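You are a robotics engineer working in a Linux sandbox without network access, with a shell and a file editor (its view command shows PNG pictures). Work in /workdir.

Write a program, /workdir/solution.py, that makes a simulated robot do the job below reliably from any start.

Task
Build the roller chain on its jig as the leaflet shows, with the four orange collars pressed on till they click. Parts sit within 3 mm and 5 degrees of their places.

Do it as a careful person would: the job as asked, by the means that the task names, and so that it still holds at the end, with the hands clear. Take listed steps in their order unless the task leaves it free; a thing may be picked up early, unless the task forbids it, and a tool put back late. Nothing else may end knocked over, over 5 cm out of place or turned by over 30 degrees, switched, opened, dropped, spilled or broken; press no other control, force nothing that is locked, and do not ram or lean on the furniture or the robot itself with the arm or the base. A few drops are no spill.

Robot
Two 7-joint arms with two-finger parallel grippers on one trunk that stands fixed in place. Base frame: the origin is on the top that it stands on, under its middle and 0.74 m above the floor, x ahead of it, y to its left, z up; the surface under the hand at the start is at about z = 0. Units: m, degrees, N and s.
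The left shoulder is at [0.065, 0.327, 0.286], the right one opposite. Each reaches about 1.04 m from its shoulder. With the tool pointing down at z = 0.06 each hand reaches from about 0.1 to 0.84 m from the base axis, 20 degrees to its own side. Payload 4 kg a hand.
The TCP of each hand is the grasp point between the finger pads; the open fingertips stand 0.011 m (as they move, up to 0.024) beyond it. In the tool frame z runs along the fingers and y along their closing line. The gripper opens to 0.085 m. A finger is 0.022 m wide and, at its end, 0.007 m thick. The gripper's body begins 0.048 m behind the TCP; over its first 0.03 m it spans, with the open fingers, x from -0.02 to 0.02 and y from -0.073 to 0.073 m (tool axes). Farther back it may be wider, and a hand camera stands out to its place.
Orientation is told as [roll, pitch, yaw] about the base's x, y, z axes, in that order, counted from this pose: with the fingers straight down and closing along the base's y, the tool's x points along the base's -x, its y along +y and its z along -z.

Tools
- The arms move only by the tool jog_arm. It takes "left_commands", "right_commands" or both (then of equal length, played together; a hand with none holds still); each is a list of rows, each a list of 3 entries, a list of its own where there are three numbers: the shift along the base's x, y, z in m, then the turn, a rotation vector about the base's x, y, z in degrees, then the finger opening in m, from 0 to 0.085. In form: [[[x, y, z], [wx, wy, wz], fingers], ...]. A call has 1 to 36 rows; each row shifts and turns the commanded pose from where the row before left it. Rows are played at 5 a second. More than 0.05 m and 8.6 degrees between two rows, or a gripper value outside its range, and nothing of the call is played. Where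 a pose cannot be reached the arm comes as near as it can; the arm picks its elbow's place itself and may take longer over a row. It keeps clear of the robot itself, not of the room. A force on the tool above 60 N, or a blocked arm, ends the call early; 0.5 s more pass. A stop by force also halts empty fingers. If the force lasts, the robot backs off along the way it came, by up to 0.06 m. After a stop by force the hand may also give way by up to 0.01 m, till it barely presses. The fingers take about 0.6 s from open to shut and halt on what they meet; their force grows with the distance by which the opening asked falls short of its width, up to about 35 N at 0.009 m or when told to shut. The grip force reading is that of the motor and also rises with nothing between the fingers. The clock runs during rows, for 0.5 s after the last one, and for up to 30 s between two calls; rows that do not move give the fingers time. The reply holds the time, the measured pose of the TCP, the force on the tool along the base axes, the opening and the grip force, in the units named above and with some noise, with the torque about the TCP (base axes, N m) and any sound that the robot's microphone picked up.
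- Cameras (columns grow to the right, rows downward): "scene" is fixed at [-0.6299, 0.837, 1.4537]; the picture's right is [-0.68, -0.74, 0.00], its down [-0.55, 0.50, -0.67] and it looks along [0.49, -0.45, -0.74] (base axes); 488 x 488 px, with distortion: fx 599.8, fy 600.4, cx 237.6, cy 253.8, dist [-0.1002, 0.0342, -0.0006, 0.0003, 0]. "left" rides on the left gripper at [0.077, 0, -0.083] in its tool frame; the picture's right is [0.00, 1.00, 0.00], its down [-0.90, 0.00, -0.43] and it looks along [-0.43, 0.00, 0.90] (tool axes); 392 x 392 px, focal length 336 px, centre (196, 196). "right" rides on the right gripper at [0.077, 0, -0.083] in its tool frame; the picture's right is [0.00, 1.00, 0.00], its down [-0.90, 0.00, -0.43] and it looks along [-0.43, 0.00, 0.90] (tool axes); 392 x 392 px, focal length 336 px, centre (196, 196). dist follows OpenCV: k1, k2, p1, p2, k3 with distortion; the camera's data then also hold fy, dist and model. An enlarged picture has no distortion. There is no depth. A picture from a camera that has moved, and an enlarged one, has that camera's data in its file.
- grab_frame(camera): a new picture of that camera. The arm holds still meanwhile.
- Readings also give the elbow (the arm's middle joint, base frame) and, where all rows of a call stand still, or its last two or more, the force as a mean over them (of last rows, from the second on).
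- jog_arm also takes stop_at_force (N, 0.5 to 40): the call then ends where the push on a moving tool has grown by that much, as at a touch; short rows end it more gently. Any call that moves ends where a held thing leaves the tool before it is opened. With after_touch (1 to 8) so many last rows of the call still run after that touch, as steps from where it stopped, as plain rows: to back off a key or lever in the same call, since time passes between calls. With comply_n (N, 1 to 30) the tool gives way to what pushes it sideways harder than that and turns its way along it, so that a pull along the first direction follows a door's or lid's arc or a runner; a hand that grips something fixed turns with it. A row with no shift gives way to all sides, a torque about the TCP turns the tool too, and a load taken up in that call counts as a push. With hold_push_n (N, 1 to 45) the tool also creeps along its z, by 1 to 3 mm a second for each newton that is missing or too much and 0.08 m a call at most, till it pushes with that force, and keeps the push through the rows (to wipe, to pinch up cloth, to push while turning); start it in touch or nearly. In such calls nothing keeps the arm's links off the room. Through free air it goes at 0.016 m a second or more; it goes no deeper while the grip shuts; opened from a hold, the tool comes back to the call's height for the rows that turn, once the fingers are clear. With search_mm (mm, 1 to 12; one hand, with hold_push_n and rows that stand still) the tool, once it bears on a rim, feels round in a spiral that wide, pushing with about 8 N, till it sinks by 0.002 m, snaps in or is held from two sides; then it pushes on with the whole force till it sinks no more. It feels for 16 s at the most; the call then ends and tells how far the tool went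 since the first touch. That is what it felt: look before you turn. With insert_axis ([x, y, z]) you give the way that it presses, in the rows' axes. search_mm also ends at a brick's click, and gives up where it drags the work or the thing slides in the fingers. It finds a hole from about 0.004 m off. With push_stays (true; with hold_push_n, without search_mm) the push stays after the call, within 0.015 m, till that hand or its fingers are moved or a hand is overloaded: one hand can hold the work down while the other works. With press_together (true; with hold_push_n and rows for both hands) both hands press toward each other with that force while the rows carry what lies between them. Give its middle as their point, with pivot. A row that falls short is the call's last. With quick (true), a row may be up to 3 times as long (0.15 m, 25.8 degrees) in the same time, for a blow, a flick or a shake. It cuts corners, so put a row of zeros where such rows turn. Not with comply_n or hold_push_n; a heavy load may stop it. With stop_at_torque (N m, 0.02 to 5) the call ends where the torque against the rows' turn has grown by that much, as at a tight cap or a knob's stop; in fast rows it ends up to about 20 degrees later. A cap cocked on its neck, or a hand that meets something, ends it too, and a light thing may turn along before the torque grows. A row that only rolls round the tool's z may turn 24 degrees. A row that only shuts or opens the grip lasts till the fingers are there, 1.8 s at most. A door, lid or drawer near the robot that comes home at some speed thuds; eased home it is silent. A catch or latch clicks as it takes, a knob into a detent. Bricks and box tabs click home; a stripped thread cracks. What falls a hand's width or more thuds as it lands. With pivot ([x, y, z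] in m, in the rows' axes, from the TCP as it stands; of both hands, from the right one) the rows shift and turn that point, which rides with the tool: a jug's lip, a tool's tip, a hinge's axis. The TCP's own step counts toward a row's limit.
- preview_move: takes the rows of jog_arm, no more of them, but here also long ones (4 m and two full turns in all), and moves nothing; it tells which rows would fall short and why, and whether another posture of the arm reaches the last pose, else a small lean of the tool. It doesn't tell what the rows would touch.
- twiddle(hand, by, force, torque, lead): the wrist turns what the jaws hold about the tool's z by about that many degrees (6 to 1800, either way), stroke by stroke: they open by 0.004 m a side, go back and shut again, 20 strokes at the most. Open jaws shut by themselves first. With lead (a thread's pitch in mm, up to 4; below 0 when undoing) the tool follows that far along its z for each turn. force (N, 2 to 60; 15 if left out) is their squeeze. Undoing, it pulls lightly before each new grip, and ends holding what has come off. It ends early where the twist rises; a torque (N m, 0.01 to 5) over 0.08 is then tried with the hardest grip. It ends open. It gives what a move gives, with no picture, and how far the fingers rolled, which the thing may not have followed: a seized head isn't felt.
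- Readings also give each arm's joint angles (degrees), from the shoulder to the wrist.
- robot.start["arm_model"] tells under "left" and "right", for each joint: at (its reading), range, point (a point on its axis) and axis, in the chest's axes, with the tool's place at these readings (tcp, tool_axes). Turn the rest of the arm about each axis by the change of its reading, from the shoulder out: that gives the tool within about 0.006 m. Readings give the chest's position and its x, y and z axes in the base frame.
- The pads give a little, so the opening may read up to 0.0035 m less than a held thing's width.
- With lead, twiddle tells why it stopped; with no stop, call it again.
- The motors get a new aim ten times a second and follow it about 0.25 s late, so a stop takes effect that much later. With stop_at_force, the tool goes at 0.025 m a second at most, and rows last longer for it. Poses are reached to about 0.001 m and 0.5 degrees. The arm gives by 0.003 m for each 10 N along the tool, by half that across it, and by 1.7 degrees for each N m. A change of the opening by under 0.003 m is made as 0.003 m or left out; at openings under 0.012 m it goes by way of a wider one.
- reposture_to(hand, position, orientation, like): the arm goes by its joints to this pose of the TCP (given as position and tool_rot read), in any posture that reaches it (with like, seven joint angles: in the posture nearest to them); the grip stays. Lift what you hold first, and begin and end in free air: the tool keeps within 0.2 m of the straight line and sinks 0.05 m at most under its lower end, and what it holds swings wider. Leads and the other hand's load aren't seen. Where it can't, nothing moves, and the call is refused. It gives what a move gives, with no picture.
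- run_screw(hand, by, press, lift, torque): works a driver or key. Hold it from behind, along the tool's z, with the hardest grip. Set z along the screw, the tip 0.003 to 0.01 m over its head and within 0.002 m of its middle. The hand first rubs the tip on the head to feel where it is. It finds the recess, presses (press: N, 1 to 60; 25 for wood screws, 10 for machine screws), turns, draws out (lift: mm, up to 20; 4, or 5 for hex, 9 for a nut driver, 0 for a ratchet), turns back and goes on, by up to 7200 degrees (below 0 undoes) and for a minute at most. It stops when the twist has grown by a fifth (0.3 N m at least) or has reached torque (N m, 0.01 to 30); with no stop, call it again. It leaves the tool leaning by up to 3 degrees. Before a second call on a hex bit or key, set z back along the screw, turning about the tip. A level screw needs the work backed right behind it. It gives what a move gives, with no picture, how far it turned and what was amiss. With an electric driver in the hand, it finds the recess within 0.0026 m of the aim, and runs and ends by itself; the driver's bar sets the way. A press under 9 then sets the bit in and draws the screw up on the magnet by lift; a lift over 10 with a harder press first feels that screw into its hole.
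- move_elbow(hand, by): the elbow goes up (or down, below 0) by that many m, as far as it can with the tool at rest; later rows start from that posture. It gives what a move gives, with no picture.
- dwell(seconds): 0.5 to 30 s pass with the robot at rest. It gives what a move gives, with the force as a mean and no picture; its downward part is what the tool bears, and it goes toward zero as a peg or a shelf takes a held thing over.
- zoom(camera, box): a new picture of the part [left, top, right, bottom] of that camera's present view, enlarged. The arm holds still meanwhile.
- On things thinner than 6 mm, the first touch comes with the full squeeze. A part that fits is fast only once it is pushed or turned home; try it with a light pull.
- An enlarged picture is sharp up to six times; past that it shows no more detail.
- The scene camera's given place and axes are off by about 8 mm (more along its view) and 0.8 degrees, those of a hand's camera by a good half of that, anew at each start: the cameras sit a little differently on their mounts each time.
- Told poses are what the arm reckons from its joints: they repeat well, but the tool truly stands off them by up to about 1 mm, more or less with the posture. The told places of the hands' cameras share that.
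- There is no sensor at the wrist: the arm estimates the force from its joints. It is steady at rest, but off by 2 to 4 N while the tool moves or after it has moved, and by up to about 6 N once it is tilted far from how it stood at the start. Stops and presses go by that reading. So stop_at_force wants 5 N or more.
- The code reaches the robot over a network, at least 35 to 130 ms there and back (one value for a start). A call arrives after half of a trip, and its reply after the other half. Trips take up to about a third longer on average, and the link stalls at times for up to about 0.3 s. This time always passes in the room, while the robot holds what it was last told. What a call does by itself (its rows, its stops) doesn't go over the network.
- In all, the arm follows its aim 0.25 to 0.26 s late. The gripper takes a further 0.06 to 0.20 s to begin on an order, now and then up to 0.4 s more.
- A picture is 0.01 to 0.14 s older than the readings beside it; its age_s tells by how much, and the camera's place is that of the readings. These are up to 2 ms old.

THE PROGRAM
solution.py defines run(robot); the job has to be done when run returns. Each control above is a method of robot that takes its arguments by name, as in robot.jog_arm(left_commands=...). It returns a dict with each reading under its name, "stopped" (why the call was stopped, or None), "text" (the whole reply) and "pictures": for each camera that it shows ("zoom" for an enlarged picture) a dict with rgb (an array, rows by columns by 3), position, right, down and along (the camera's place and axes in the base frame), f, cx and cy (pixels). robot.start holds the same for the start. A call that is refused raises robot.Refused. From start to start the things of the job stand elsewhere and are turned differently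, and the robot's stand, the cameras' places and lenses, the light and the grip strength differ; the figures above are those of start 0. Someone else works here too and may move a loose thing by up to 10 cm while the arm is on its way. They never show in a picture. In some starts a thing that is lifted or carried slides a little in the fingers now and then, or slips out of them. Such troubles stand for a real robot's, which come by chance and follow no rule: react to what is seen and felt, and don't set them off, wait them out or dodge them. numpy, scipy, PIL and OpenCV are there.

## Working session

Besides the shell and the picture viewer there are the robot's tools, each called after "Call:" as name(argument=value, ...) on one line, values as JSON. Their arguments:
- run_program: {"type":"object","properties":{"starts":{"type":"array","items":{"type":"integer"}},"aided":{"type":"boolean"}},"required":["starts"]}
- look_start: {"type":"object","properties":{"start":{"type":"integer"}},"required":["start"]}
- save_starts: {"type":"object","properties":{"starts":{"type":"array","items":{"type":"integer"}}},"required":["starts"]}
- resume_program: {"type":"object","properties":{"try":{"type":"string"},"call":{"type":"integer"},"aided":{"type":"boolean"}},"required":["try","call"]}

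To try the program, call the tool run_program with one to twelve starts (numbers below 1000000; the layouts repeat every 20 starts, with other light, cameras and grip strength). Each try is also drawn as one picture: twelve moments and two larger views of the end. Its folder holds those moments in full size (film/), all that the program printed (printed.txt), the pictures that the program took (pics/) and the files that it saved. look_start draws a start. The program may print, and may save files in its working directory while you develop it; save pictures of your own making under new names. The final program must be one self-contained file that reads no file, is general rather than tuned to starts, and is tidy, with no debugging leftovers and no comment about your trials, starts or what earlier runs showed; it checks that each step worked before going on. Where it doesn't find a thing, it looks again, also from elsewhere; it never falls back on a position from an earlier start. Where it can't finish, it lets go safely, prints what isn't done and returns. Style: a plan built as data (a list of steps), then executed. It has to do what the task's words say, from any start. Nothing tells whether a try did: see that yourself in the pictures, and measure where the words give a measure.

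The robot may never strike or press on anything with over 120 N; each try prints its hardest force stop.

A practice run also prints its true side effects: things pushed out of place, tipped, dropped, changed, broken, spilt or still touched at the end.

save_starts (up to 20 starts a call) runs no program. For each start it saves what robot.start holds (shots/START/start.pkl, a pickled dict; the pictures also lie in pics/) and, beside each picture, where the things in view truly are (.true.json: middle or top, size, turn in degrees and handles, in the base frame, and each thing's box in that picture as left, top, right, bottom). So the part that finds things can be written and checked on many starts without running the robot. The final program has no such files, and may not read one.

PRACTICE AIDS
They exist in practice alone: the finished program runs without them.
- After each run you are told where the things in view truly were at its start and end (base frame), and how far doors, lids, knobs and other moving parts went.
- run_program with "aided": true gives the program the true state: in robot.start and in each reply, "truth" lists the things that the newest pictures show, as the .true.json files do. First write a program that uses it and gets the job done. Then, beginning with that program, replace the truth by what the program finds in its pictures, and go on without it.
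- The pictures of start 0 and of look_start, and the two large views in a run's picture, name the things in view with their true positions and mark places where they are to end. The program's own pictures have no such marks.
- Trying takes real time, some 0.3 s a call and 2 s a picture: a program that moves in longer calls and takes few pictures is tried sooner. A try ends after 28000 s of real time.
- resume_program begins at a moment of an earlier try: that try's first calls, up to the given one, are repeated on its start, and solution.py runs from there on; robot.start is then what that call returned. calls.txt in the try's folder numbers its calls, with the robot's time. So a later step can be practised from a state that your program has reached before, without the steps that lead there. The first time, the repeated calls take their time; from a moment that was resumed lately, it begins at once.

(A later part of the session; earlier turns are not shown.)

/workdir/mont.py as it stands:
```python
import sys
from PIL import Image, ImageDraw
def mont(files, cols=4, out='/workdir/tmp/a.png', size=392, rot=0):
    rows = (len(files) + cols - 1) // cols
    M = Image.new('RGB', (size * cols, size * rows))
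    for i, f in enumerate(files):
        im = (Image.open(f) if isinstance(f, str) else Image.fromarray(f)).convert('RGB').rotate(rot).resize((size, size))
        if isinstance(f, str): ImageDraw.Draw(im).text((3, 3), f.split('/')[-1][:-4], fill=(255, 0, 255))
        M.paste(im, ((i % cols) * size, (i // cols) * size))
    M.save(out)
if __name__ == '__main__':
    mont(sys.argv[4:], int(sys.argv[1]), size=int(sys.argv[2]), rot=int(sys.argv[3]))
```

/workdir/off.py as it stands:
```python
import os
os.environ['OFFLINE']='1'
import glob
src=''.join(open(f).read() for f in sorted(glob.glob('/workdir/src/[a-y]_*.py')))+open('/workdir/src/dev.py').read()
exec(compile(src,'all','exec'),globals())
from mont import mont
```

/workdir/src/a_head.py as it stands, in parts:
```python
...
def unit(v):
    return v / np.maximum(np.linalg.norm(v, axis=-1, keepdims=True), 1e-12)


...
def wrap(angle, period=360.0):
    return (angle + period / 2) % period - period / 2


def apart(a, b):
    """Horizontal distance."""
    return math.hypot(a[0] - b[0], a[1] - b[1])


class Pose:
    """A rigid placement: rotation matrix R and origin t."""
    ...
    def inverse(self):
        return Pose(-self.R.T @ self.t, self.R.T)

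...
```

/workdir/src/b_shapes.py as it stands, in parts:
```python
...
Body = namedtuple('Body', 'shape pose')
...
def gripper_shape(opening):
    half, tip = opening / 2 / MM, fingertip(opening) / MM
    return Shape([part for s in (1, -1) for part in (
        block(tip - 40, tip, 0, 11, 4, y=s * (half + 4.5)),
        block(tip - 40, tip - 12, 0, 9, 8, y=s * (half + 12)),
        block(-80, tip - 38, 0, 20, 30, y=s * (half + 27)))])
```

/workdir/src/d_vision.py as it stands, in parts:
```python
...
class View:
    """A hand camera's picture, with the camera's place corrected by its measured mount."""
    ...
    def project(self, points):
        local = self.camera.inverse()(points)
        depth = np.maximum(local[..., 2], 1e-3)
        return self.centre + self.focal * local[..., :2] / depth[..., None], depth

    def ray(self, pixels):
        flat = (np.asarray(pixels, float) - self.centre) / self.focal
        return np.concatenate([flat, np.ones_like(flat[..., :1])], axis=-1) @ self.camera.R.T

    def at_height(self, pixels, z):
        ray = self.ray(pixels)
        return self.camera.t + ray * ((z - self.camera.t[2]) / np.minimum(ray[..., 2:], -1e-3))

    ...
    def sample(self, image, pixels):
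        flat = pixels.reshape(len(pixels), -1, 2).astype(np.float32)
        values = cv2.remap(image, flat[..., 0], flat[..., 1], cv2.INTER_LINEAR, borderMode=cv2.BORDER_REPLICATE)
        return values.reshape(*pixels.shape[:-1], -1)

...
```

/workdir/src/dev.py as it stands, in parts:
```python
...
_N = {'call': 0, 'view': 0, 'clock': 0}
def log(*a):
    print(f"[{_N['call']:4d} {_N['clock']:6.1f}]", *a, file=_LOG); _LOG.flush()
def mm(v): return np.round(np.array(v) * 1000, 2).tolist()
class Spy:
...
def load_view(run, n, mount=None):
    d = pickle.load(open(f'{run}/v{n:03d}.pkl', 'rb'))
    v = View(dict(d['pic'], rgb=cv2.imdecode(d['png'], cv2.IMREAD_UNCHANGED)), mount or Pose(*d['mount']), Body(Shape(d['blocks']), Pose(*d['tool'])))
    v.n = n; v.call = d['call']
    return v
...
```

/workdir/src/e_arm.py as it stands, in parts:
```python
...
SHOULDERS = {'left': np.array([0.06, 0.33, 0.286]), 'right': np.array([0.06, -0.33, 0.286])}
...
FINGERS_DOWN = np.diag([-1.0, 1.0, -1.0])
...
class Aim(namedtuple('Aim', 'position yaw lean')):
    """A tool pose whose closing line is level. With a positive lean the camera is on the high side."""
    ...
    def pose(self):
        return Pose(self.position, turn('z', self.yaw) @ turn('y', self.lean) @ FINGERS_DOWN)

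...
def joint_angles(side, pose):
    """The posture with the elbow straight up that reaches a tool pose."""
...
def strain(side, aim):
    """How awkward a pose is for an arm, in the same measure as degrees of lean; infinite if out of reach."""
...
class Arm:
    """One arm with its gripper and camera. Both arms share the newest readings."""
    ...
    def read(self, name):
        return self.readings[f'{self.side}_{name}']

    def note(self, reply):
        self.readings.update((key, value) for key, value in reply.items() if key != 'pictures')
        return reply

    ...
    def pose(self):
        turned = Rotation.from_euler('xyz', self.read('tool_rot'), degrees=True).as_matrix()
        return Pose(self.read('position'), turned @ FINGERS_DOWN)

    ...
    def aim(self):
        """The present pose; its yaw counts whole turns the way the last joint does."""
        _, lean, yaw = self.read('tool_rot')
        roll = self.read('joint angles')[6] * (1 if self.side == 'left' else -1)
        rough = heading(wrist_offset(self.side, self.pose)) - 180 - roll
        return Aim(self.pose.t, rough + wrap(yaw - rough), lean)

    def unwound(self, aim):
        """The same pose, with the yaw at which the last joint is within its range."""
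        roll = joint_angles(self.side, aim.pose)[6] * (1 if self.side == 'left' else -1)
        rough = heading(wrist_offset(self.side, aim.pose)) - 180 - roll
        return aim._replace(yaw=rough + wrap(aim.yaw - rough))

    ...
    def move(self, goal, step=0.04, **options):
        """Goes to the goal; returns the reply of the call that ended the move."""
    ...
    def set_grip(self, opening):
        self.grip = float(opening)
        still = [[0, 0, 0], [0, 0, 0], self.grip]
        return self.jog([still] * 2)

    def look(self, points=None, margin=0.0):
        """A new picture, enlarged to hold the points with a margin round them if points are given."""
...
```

View /workdir/tmp/a.png

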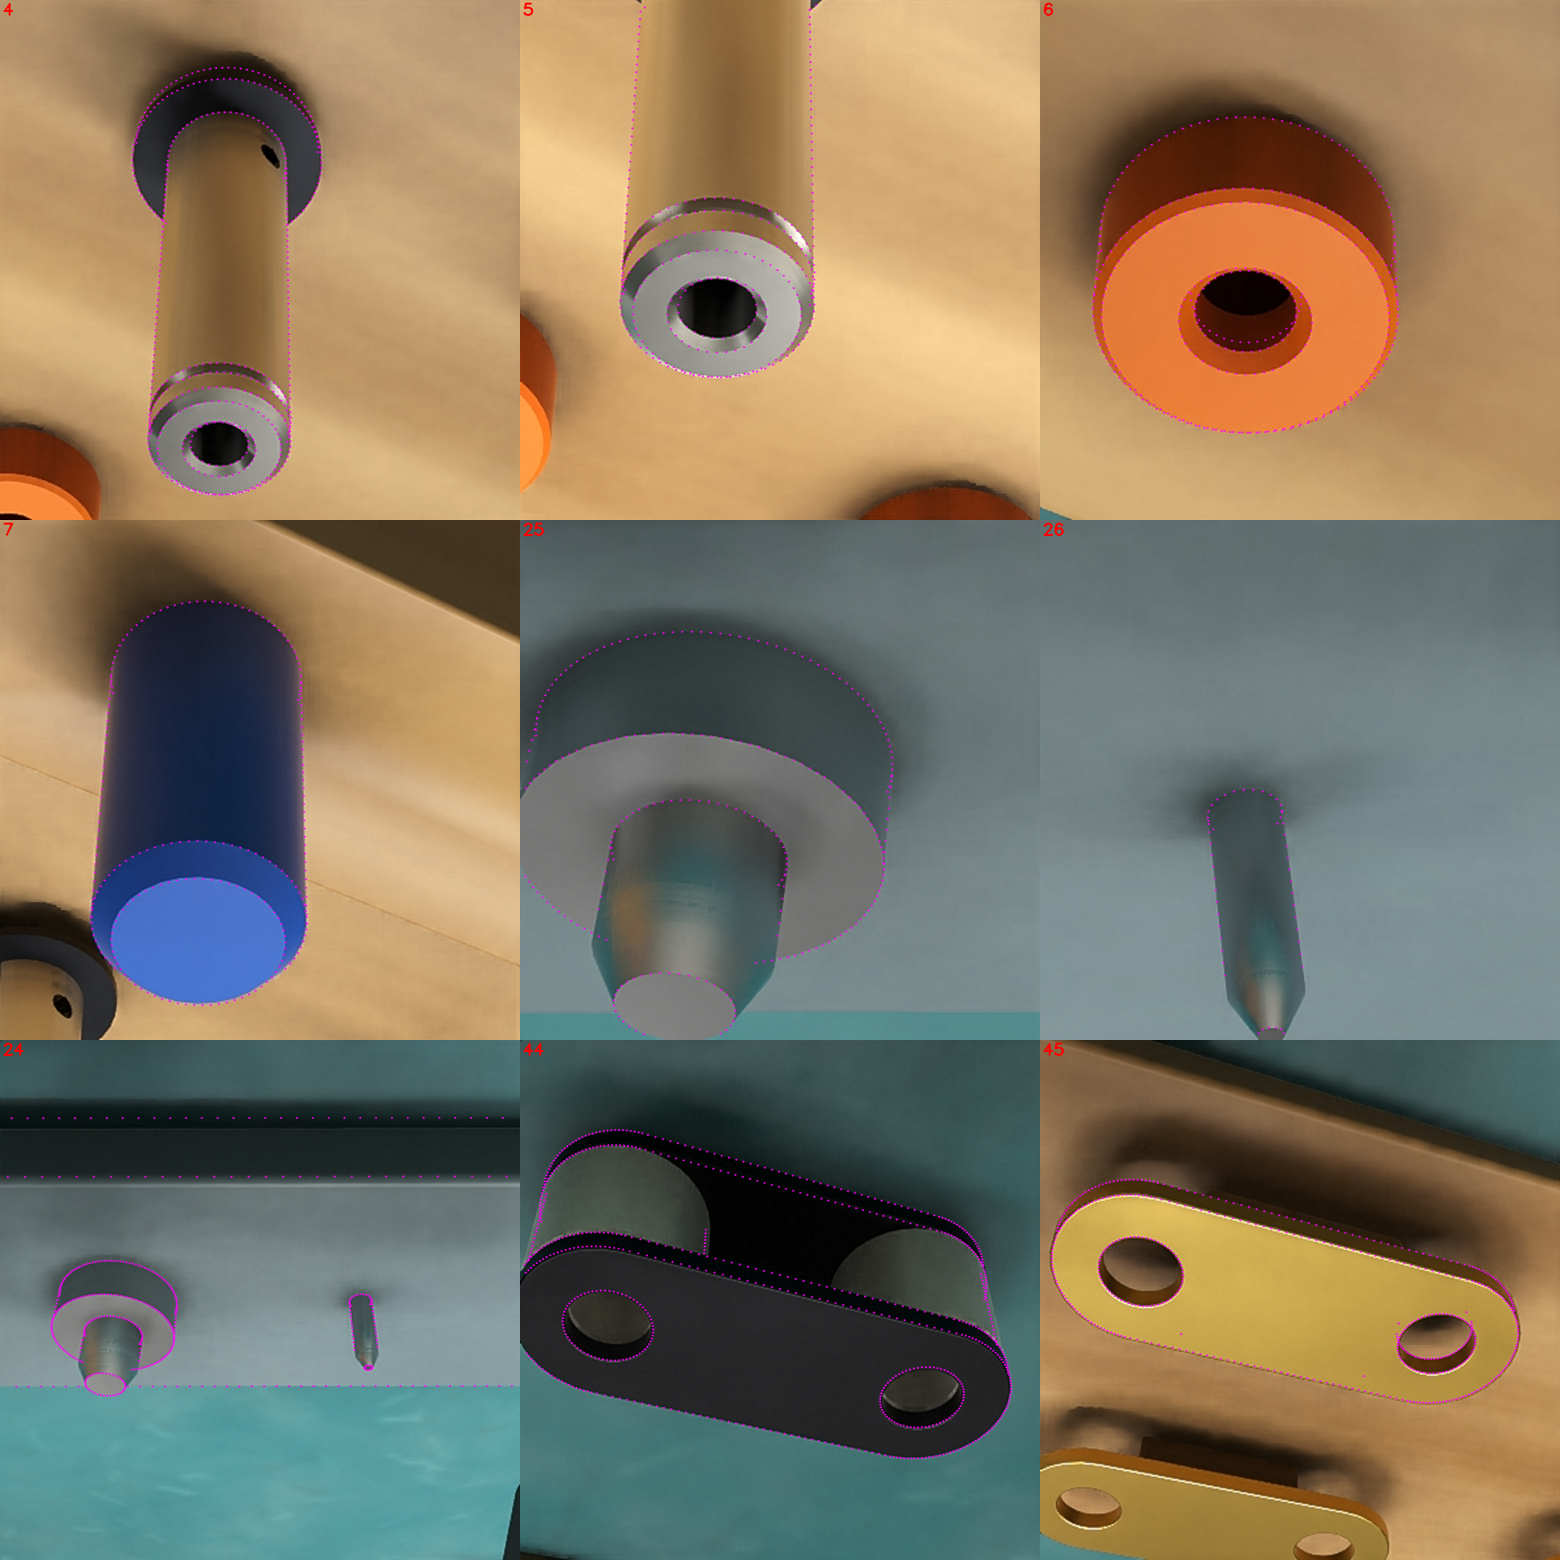

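```bash
cd /workdir && ls runs/005_start0 && python3 - <<'E'
import pickle,json,numpy as np,cv2
from mont import mont
L=json.load(open('layouts.json')); print(L['0'].keys() if isinstance(L,dict) else L[0].keys())
ims=[]
for s in range(20):
    r=f'runs/00{5 if s<10 else 6}_start{s}'
    # top-down mosaic on the table plane
    X,Y=np.meshgrid(np.linspace(0.75,0.0,300),np.linspace(0.85,-0.55,560),indexing='ij')
    out=np.zeros((300,560,3),np.uint8); best=np.full((300,560),9.)
    for n in ('board','leaf','parts'):
        p=pickle.load(open(f'{r}/{n}.pkl','rb'))
        if s==0: print(n,p['position'],p['along'],p['f'],p['rpy'])
        d=np.dstack([X,Y,0*X])-p['position']; z=d@np.array(p['along']); u=p['cx']+p['f']*(d@np.array(p['right']))/z; v=p['cy']+p['f']*(d@np.array(p['down']))/z
        im=cv2.remap(p['rgb'],u.astype('f'),v.astype('f'),cv2.INTER_LINEAR)
        c=np.maximum(abs(u-196),abs(v-196))/196; m=(c<1)&(c<best)&(z>0); out[m]=im[m]; best[m]=c[m]
    for x in (0.2,0.4,0.6): cv2.line(out,(0,int((0.75-x)*400)),(8,int((0.75-x)*400)),(255,0,255))
    cv2.putText(out,str(s),(10,20),0,0.7,(255,0,255),2)
    ims.append(out)
M=np.vstack([np.hstack(ims[i:i+3]+[ims[0]*0]*(3-len(ims[i:i+3]))) for i in range(0,20,3)])
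cv2.imwrite('tmp/a.png',M[...,::-1])
E
```

```text
board.pkl
board.png
calls.txt
film
film.png
leaf.pkl
leaf.png
leafz.pkl
leafz.png
parts.pkl
parts.png
pics
printed.txt
solution.py
dict_keys(['chain jig', 'chain pin', 'carrier peg', 'outer plate', 'inner link', 'snap collar'])
board [0.254  0.4791 0.4134] [ 0.4314  0.001  -0.9022] 336.1 [0.0, 0.0, 0.1]
leaf [0.303  0.0993 0.4139] [ 4.308e-01 -7.000e-04 -9.025e-01] 336.1 [0.0, 0.0, 0.0]
parts [ 0.1431 -0.1605  0.462 ] [ 0.4305 -0.0011 -0.9026] 336.1 [-0.1, 0.0, 0.0]
```

View /workdir/tmp/a.png

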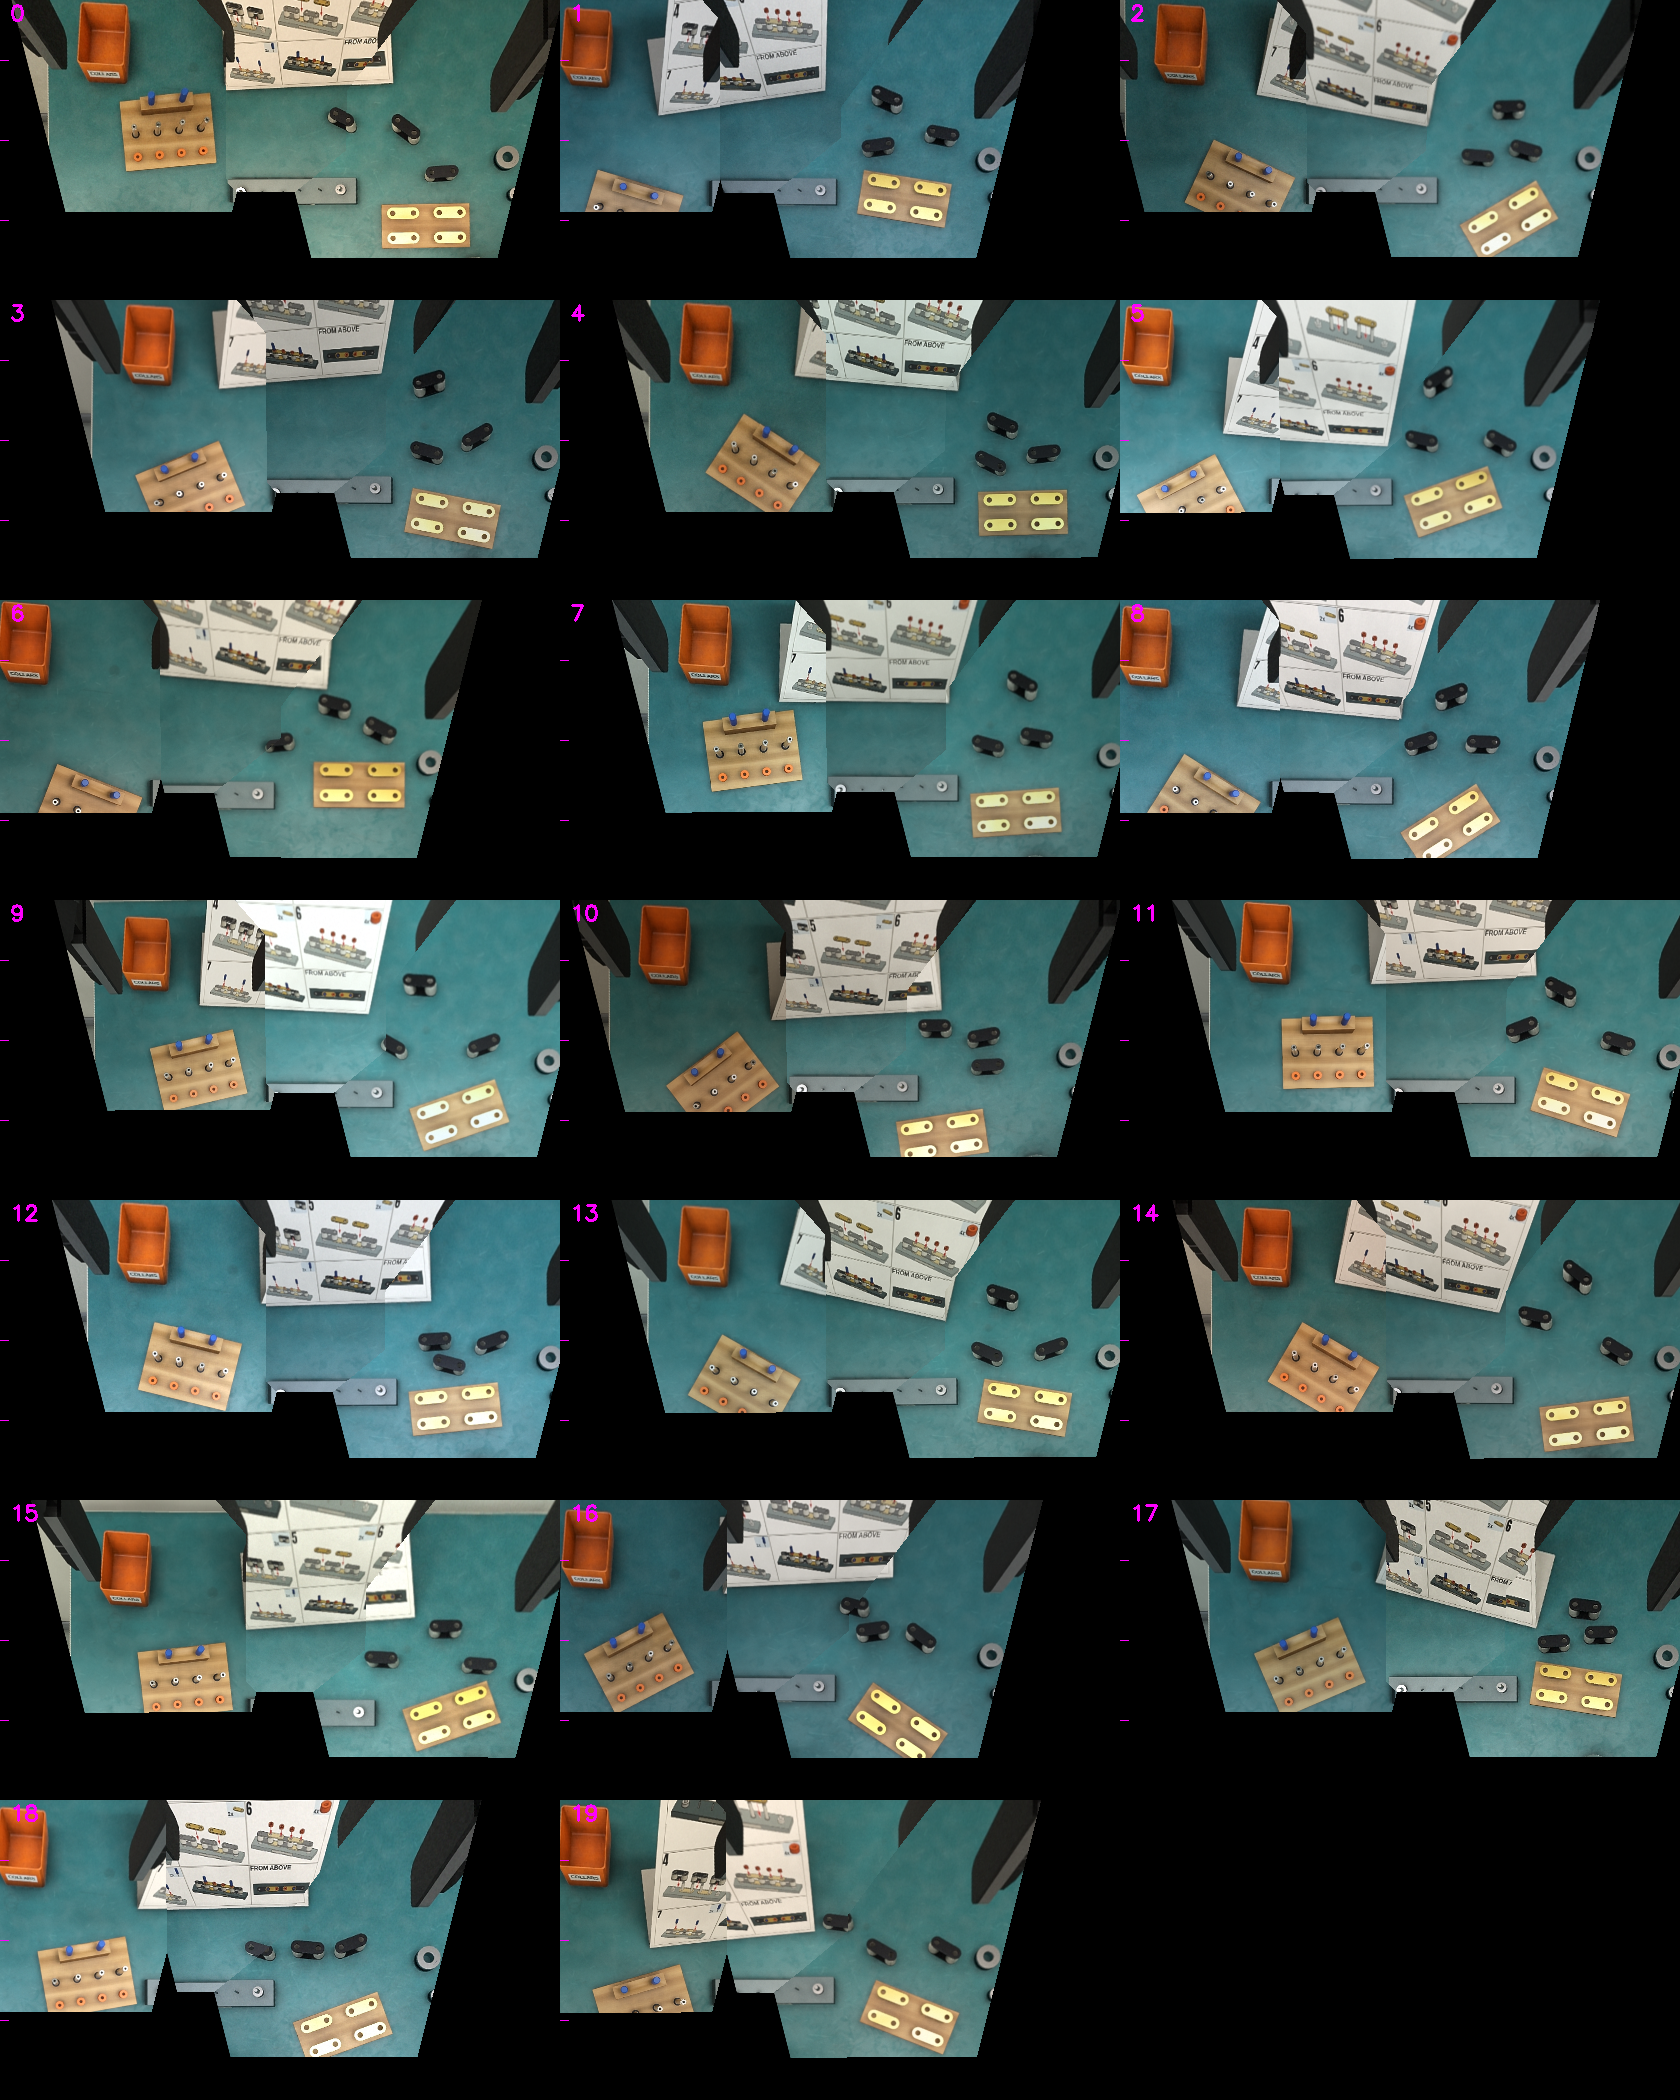

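```bash
cd /workdir && python3 - <<'E'
from mont import mont
mont(['runs/005_start0/leaf.png','runs/005_start5/board.png','runs/006_start19/leaf.png','runs/006_start19/board.png','runs/006_start19/parts.png','runs/005_start6/parts.png'],3,size=392)
E
```

```text
(no output)
```

View /workdir/tmp/a.png

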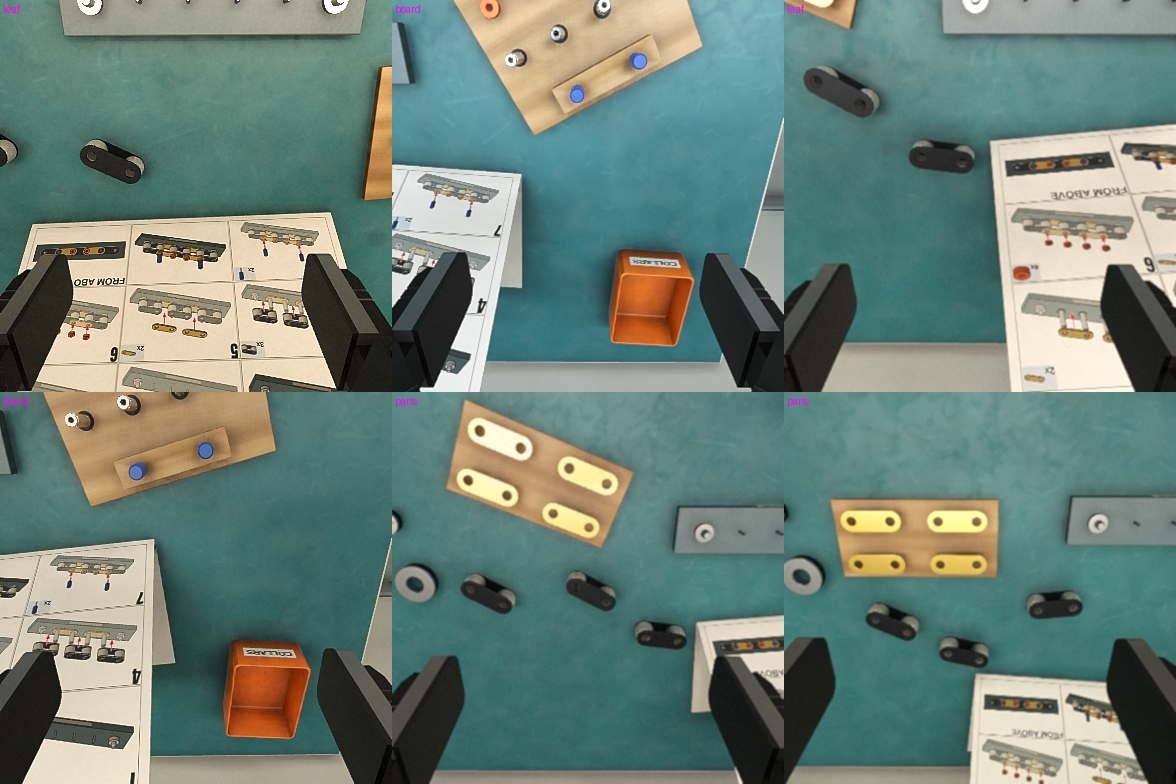

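```bash
cd /workdir && cat > t3.py <<'E'
exec(open('off.py').read())
def lv(f):
    p=pickle.load(open(f,'rb')); tool=Pose(p['tcp'],Rotation.from_euler('xyz',p['rpy'],degrees=True).as_matrix()@FINGERS_DOWN)
    v=View(p,Pose(),Body(gripper_shape(p['opening']),tool)); v.truth=p['truth']; return v
if __name__=='__main__':
  for f,a,b,c in [('runs/006_start19/board.pkl',(153,148),(0,163),(150,391)),('runs/005_start5/board.pkl',(129,174),(0,165),(92,391)),('runs/005_start0/leaf.pkl',(331,212),(33,225),(342,265))]:
    v=lv(f); A=v.at_height(np.array(a),0); B=v.at_height(np.array(b),0); n=unit(A-B); r=v.ray(np.array(c)); C=v.camera.t+r*((A-v.camera.t)@n/(r@n))
    print(A,B,C,np.degrees(np.arctan2(C[2],apart(A,C))),np.linalg.norm(C-A))
  L=json.load(open('layouts.json')) if (json:=__import__('json')) else 0
  for s in range(20):
    l=L[str(s)]; jx,jy,_=l['chain jig'][0]
    pins=np.array(l['chain pin'])[:,:2]; pegs=np.array(l['carrier peg'])[:,:2]; d=unit(pins.mean(0)-pegs.mean(0)); 
    def best(p,z,yaws=range(0,360,10)):
        o={}
        for side in SHOULDERS:
            for lean in sorted(range(-45,46,3),key=abs):
                if any(strain(side,Aim(np.array([p[0],p[1],z]),y,lean))<3 for y in yaws): o[side]=lean; break
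        return min(o.items(),key=lambda kv:abs(kv[1])) if o else None
    f=lambda r:'%s%d'%(r[0][0],r[1]) if r else '--'
    print(s,jy,'pins',[f(best(p,.058)) for p in pins],'col',[f(best(p+d*.055,.035)) for p in pins],'pl',[f(best(p,.04,(p[2],p[2]+180))) for p in l['outer plate']],'lk',[f(best(p,.025,(p[2],p[2]+180))) for p in l['inner link']],'jig',[f(best((jx,jy+o),.05,(90,-90))) for o in (-.1,-.05,0,.05,.1)])
E
python3 t3.py
```

```text
[0.3826 0.6255 0.    ] [0.403 0.425 0.   ] [0.5302 0.6405 0.224 ] 56.470078040988575 0.26872873291571076
[0.4179 0.5936 0.    ] [0.4057 0.4266 0.    ] [0.5566 0.5834 0.2053] 55.87852982284159 0.24798194654122424
[0.5261 0.2883 0.    ] [ 0.5472 -0.1325  0.    ] [0.5745 0.2907 0.0561] 49.143036866780456 0.074155221183532
0 0.12 pins ['l0', 'l0', 'l0', 'l0'] col ['l0', 'l0', 'l-3', 'l-3'] pl ['r-15', 'r-39', 'l0', 'r-30'] lk ['l0', 'l0', 'l0'] jig ['l0', 'l0', 'l0', 'r0', 'r0']
1 0.32 pins ['l0', 'l0', 'l0', 'l0'] col ['l0', 'l0', 'l0', 'l-3'] pl ['l0', 'l0', 'l0', 'l0'] lk ['l0', 'l0', 'l0'] jig ['r0', 'l-18', 'l-30', 'l-21', 'l-12']
2 0.22 pins ['l0', 'l0', 'l0', 'l-6'] col ['l0', 'l-3', 'l-6', 'l-12'] pl ['l0', 'r-24', 'l0', 'l0'] lk ['l0', 'l0', 'l0'] jig ['l0', 'r0', 'r0', 'l-18', 'l-30']
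3 0.02 pins ['l-6', 'l-9', 'l-6', 'r0'] col ['l-18', 'l-18', 'l-18', 'r0'] pl ['r-24', '--', 'r-15', 'r-39'] lk ['l0', 'r0', 'r0'] jig ['l0', 'l0', 'l0', 'l0', 'l0']
4 0.02 pins ['l0', 'l0', 'l-3', 'r0'] col ['l-3', 'l-6', 'l-12', 'r0'] pl ['r-30', 'r-39', 'r-21', 'r-30'] lk ['l0', 'r-9', 'r0'] jig ['l0', 'l0', 'l0', 'l0', 'l0']
5 0.32 pins ['l0', 'l0', 'l0', 'l0'] col ['l0', 'l0', 'l0', 'l-3'] pl ['l0', 'l0', 'r0', 'l0'] lk ['l0', 'l0', 'l0'] jig ['r0', 'l-18', 'l-30', 'l-21', 'l-12']
6 0.32 pins ['l0', 'l0', 'l0', 'l-3'] col ['l0', 'l0', 'l-3', 'l-6'] pl ['l0', 'l0', 'l0', 'l0'] lk ['l0', 'l0', 'l0'] jig ['r0', 'l-18', 'l-30', 'l-21', 'l-12']
7 0.02 pins ['l0', 'l0', 'l0', 'l0'] col ['l-6', 'l-6', 'l-6', 'r0'] pl ['r-27', 'r-45', 'r-18', 'r-33'] lk ['l0', 'r-3', 'r0'] jig ['l0', 'l0', 'l0', 'l0', 'l0']
8 0.32 pins ['l0', 'l0', 'l0'] col ['l0', 'l0', 'l0'] pl ['--', 'l0', 'r0', 'l0'] lk ['l0', 'l0', 'l0'] jig ['r0', 'l-18', 'l-30', 'l-21', 'l-12']
9 0.02 pins ['l-3', 'l-3', 'l-3', 'l0'] col ['l-12', 'l-12', 'r0', 'r0'] pl ['r-39', 'r-30', 'r-30', 'r-18'] lk ['l0', 'r-3', 'r0'] jig ['l0', 'l0', 'l0', 'l0', 'l0']
10 0.12 pins ['l-3', 'l-3', 'l-3', 'l-3'] col ['l-15', 'l-15', 'l-12', 'l-9'] pl ['--', 'r-18', 'l0', 'l9'] lk ['l0', 'l0', 'l0'] jig ['l0', 'l0', 'l0', 'r0', 'r0']
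11 0.02 pins ['l0', 'l0', 'l0', 'l0'] col ['l-6', 'l-6', 'r0', 'r0'] pl ['r-15', 'r-42', 'l0', 'r-30'] lk ['l0', 'r-6', 'r0'] jig ['l0', 'l0', 'l0', 'l0', 'l0']
12 0.02 pins ['l0', 'l0', 'l-3', 'r0'] col ['l-6', 'l-9', 'l-12', 'r0'] pl ['r-27', 'r-39', 'l15', 'r-27'] lk ['l0', 'r-3', 'l0'] jig ['l0', 'l0', 'l0', 'l0', 'l0']
13 0.02 pins ['l0', 'l-3', 'l-9', 'r0'] col ['l-6', 'l-9', 'l-18', 'l-24'] pl ['r-24', '--', 'l6', 'r-36'] lk ['l0', 'r-6', 'r0'] jig ['l0', 'l0', 'l0', 'l0', 'l0']
14 0.02 pins ['l0', 'l-3', 'r-3', 'r0'] col ['l-6', 'l-9', 'l-15', 'r-3'] pl ['r-39', 'r-36', 'r-30', 'r-30'] lk ['l0', 'r-6', 'r0'] jig ['l0', 'l0', 'l0', 'l0', 'l0']
15 0.07 pins ['l-3', 'l-3', 'l-6', 'r0'] col ['l-12', 'l-15', 'l-15', 'r0'] pl ['r-36', 'r-36', 'r-24', 'r-24'] lk ['l0', 'l9', 'r0'] jig ['l0', 'l0', 'l0', 'r0', 'r0']
16 0.32 pins ['l0', 'l0', 'l0', 'l0'] col ['l0', 'l0', 'l0', 'l0'] pl ['r0', '--', 'l0', 'l0'] lk ['l0', 'l0', 'l0'] jig ['r0', 'l-18', 'l-30', 'l-21', 'l-12']
17 0.02 pins ['l-3', 'l-3', 'l0', 'l0'] col ['l-12', 'l-12', 'r3', 'r0'] pl ['l6', 'r-36', 'l0', 'l18'] lk ['l0', 'r0', 'r0'] jig ['l0', 'l0', 'l0', 'l0', 'l0']
18 0.32 pins ['l0', 'l0', 'l0', 'l0'] col ['l0', 'l0', 'l0', 'l-3'] pl ['--', 'l0', 'r0', 'l0'] lk ['l0', 'l0', 'l0'] jig ['r0', 'l-18', 'l-30', 'l-21', 'l-12']
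19 0.32 pins ['l0', 'l0', 'l0', 'l0'] col ['l0', 'l0', 'l-3', 'l-6'] pl ['l0', 'r-39', 'l0', 'l0'] lk ['l0', 'l0', 'l0'] jig ['r0', 'l-18', 'l-30', 'l-21', 'l-12']
```

```bash
cd /workdir && cat > body.py <<'E'
def run(robot):
    robot = Spy(robot)
    rd = dict(robot.start); L = Arm(robot, rd, 'left'); R = Arm(robot, rd, 'right')
    def repose(a, aim):
        a.note(robot.reposture_to(hand=a.side, position=aim.position.tolist(), orientation=[0, aim.lean, wrap(aim.yaw)], like=joint_angles(a.side, aim.pose)))
    for a in (L, R): a.move(a.aim.at_height(0.35))
    repose(L, Aim(np.array([0.33, 0.15, 0.25]), -180, 0))
    repose(R, Aim(np.array([0.33, -0.12, 0.28]), 90, -55))
    for yaw, op in ((-180, 0.028), (-90, 0.028), (-90, 0.085), (-90, 0.012), (-90, 0.044)):
        L.move(L.unwound(Aim(np.array([0.33, 0.15, 0.25]), yaw, 0))); L.set_grip(op); L.set_grip(op)
        R.look(L.pose(np.array([[0, 0, 0.03], [0, 0, -0.17]])), 0.01); log(mm(L.pose.t), L.aim, L.read('opening'))
        pickle.dump((L.pose.t, L.pose.R, L.read('opening')), open(f'hand{_N["view"]-1}.pkl', 'wb'))
E
cat src/a_head.py src/b_shapes.py src/d_vision.py src/e_arm.py src/dev.py body.py > solution.py
```

```text
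(no output)
```

Call:
run_program(starts=[11])

```text
start 11: the program ran to its end; ended at 40 s after 24 calls; force stops 0; side effects: none; picture: runs/012_start11/film.png
truly, at the start (base frame, m): chain jig middle [0.27, 0.02, 0.019], turned -90.0 degrees; chain pin middle [0.362, 0.415, 0.034], turned -88.0 degrees; chain pin middle [0.363, 0.363, 0.034], turned -18.0 degrees; chain pin middle [0.364, 0.311, 0.034], turned 52.0 degrees; chain pin middle [0.366, 0.259, 0.034], turned 122.0 degrees; carrier peg middle [0.423, 0.373, 0.04], turned 92.0 degrees; carrier peg middle [0.425, 0.304, 0.04], turned 92.0 degrees; outer plate middle [0.231, -0.234, 0.022], turned -107.0 degrees; outer plate middle [0.197, -0.341, 0.022], turned -107.0 degrees; outer plate middle [0.288, -0.251, 0.022], turned -107.0 degrees; outer plate middle [0.255, -0.358, 0.022], turned -107.0 degrees; inner link middle [0.412, -0.158, 0.015], turned -69.0 degrees; inner link middle [0.379, -0.383, 0.015], turned -107.0 degrees; inner link middle [0.501, -0.248, 0.015], turned -116.0 degrees; snap collar middle [0.307, 0.413, 0.015], turned 92.0 degrees; snap collar middle [0.308, 0.361, 0.015], turned 92.0 degrees
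truly, at the end (base frame, m): chain jig middle [0.27, 0.02, 0.019], turned -90.0 degrees; chain pin middle [0.362, 0.415, 0.034], turned -88.0 degrees; chain pin middle [0.363, 0.363, 0.034], turned -18.0 degrees; chain pin middle [0.364, 0.311, 0.034], turned 52.0 degrees; chain pin middle [0.366, 0.259, 0.034], turned 122.0 degrees; carrier peg middle [0.423, 0.373, 0.04], turned 92.0 degrees; carrier peg middle [0.425, 0.304, 0.04], turned 92.0 degrees; outer plate middle [0.231, -0.234, 0.022], turned -107.0 degrees; outer plate middle [0.197, -0.341, 0.022], turned -107.0 degrees; outer plate middle [0.288, -0.251, 0.022], turned -107.0 degrees; outer plate middle [0.255, -0.358, 0.022], turned -107.0 degrees; inner link middle [0.412, -0.158, 0.015], turned -69.0 degrees; inner link middle [0.379, -0.383, 0.015], turned -107.0 degrees; inner link middle [0.501, -0.248, 0.015], turned -116.0 degrees; snap collar middle [0.307, 0.413, 0.015], turned 92.0 degrees; snap collar middle [0.308, 0.361, 0.015], turned 92.0 degrees
```

```bash
cd /workdir && cat runs/012_start11/log.txt && cat > t4.py <<'E'
exec(open('off.py').read())
M=pickle.load(open('tmp/mount11.pkl','rb'))
ims=[]
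for n in range(5):
    v=load_view('runs/012_start11',n,Pose(*M['right'])); t,R,op=pickle.load(open(f'runs/012_start11/hand{n}.pkl','rb')); T=Pose(t,R)
    # rectify on the tool's mid-plane
    a,z=np.meshgrid(np.linspace(-.11,.11,551),np.linspace(-.18,.04,551))
    P=T(np.dstack([a,0*a,z]) if n==0 else np.dstack([0*a,a,z]))
    if n==0: print(T.inverse()(v.camera.t))
    im=(255*(v.sample(v.rgb,v.project(P)[0])/255)**0.6).astype(np.uint8).copy()
    for k in range(-10,11,2): cv2.line(im,(275+25*k,0),(275+25*k,550),(255,0,255) if k else (255,0,0),1)
    for k in range(-18,5,2): cv2.line(im,(0,450+25*k),(550,450+25*k),(255,0,255) if k else (255,0,0),1)
    ims.append(im)
mont(ims,3,size=551)
E
python3 t4.py
```

```text
[   8   25.0] [330.0, 149.7, 250.0] Aim(position=array([0.33  , 0.1497, 0.25  ]), yaw=-180.00000000000006, lean=-0.1) 0.0275
[  12   30.2] [329.8, 150.1, 250.2] Aim(position=array([0.3298, 0.1501, 0.2502]), yaw=-90.1, lean=0.0) 0.0275
[  16   33.5] [330.3, 149.8, 249.7] Aim(position=array([0.3303, 0.1498, 0.2497]), yaw=-90.1, lean=0.2) 0.0853
[  20   36.9] [330.2, 150.3, 250.2] Aim(position=array([0.3302, 0.1503, 0.2502]), yaw=-89.90000000000002, lean=-0.2) 0.0119
[  24   40.1] [330.1, 150.2, 250.0] Aim(position=array([0.3301, 0.1502, 0.25  ]), yaw=-89.89999999999999, lean=-0.2) 0.044
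[-0.0002  0.3753 -0.0126]
```

View /workdir/tmp/a.png

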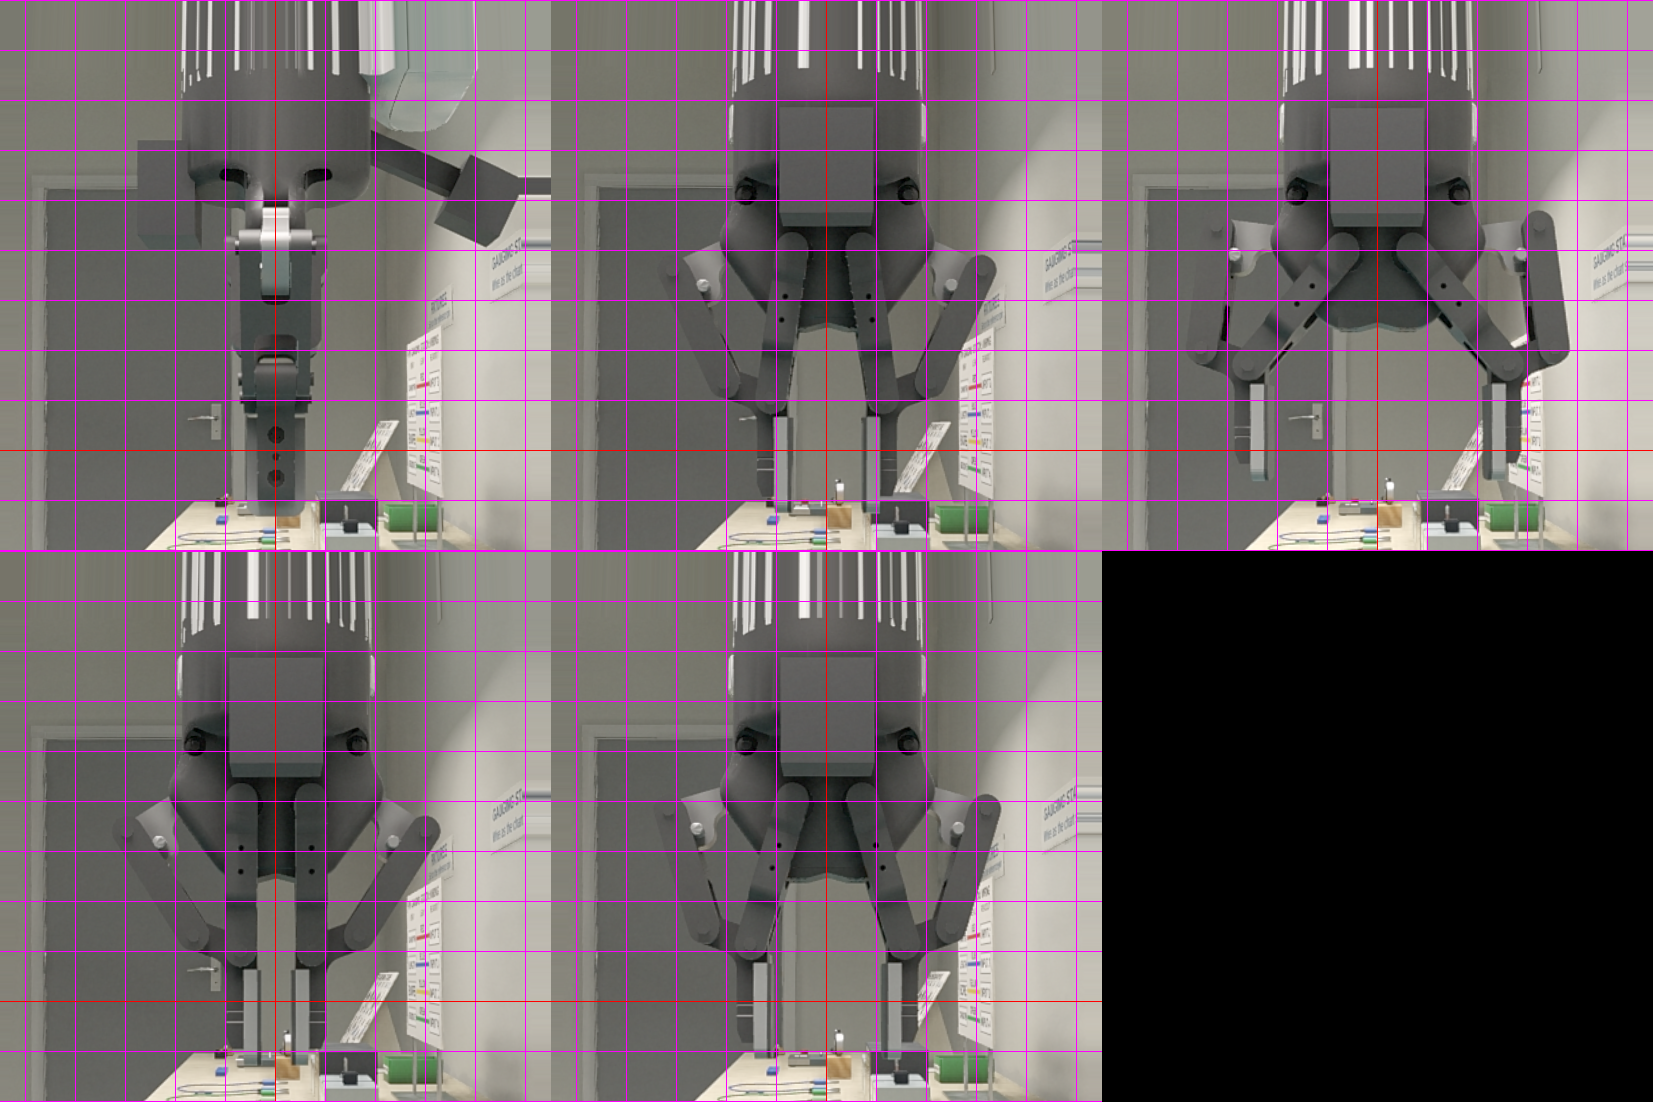

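```bash
cd /workdir && ls runs/003_start1 runs/004_start1 runs/003_start1/pics runs/004_start1/pics tmp
```

```text
runs/003_start1:
calls.txt
film
film.png
leaf.png
pics
printed.txt
solution.py

runs/003_start1/pics:
000_left.json
000_left.png
000_right.json
000_right.png
000_scene.json
000_scene.png
001_zoom.json
001_zoom.png

runs/004_start1:
calls.txt
film
film.png
jig.png
leaf.png
leaf0.png
leaf1.png
leaf2.png
leaf3.png
leaf4.png
leaf5.png
leaf6.png
leaf7.png
leaf8.png
pics
pins.png
printed.txt
solution.py

runs/004_start1/pics:
000_left.json
000_left.png
000_right.json
000_right.png
000_scene.json
000_scene.png
001_zoom.json
001_zoom.png
002_zoom.json
002_zoom.png
003_zoom.json
003_zoom.png
004_zoom.json
004_zoom.png
005_zoom.json
005_zoom.png
006_zoom.json
006_zoom.png
007_zoom.json
007_zoom.png
008_zoom.json
008_zoom.png
009_zoom.json
009_zoom.png
010_zoom.json
010_zoom.png
011_zoom.json
011_zoom.png
012_zoom.json
012_zoom.png

tmp:
a.png
b.png
leaf.png
lefts.png
mount11.pkl
rights.png
scenes0.png
scenes12.png
scenes18.png
scenes6.png
```

```bash
cd /workdir && python3 mont.py 3 392 180 runs/004_start1/leaf[0-8].png
```

```text
(no output)
```

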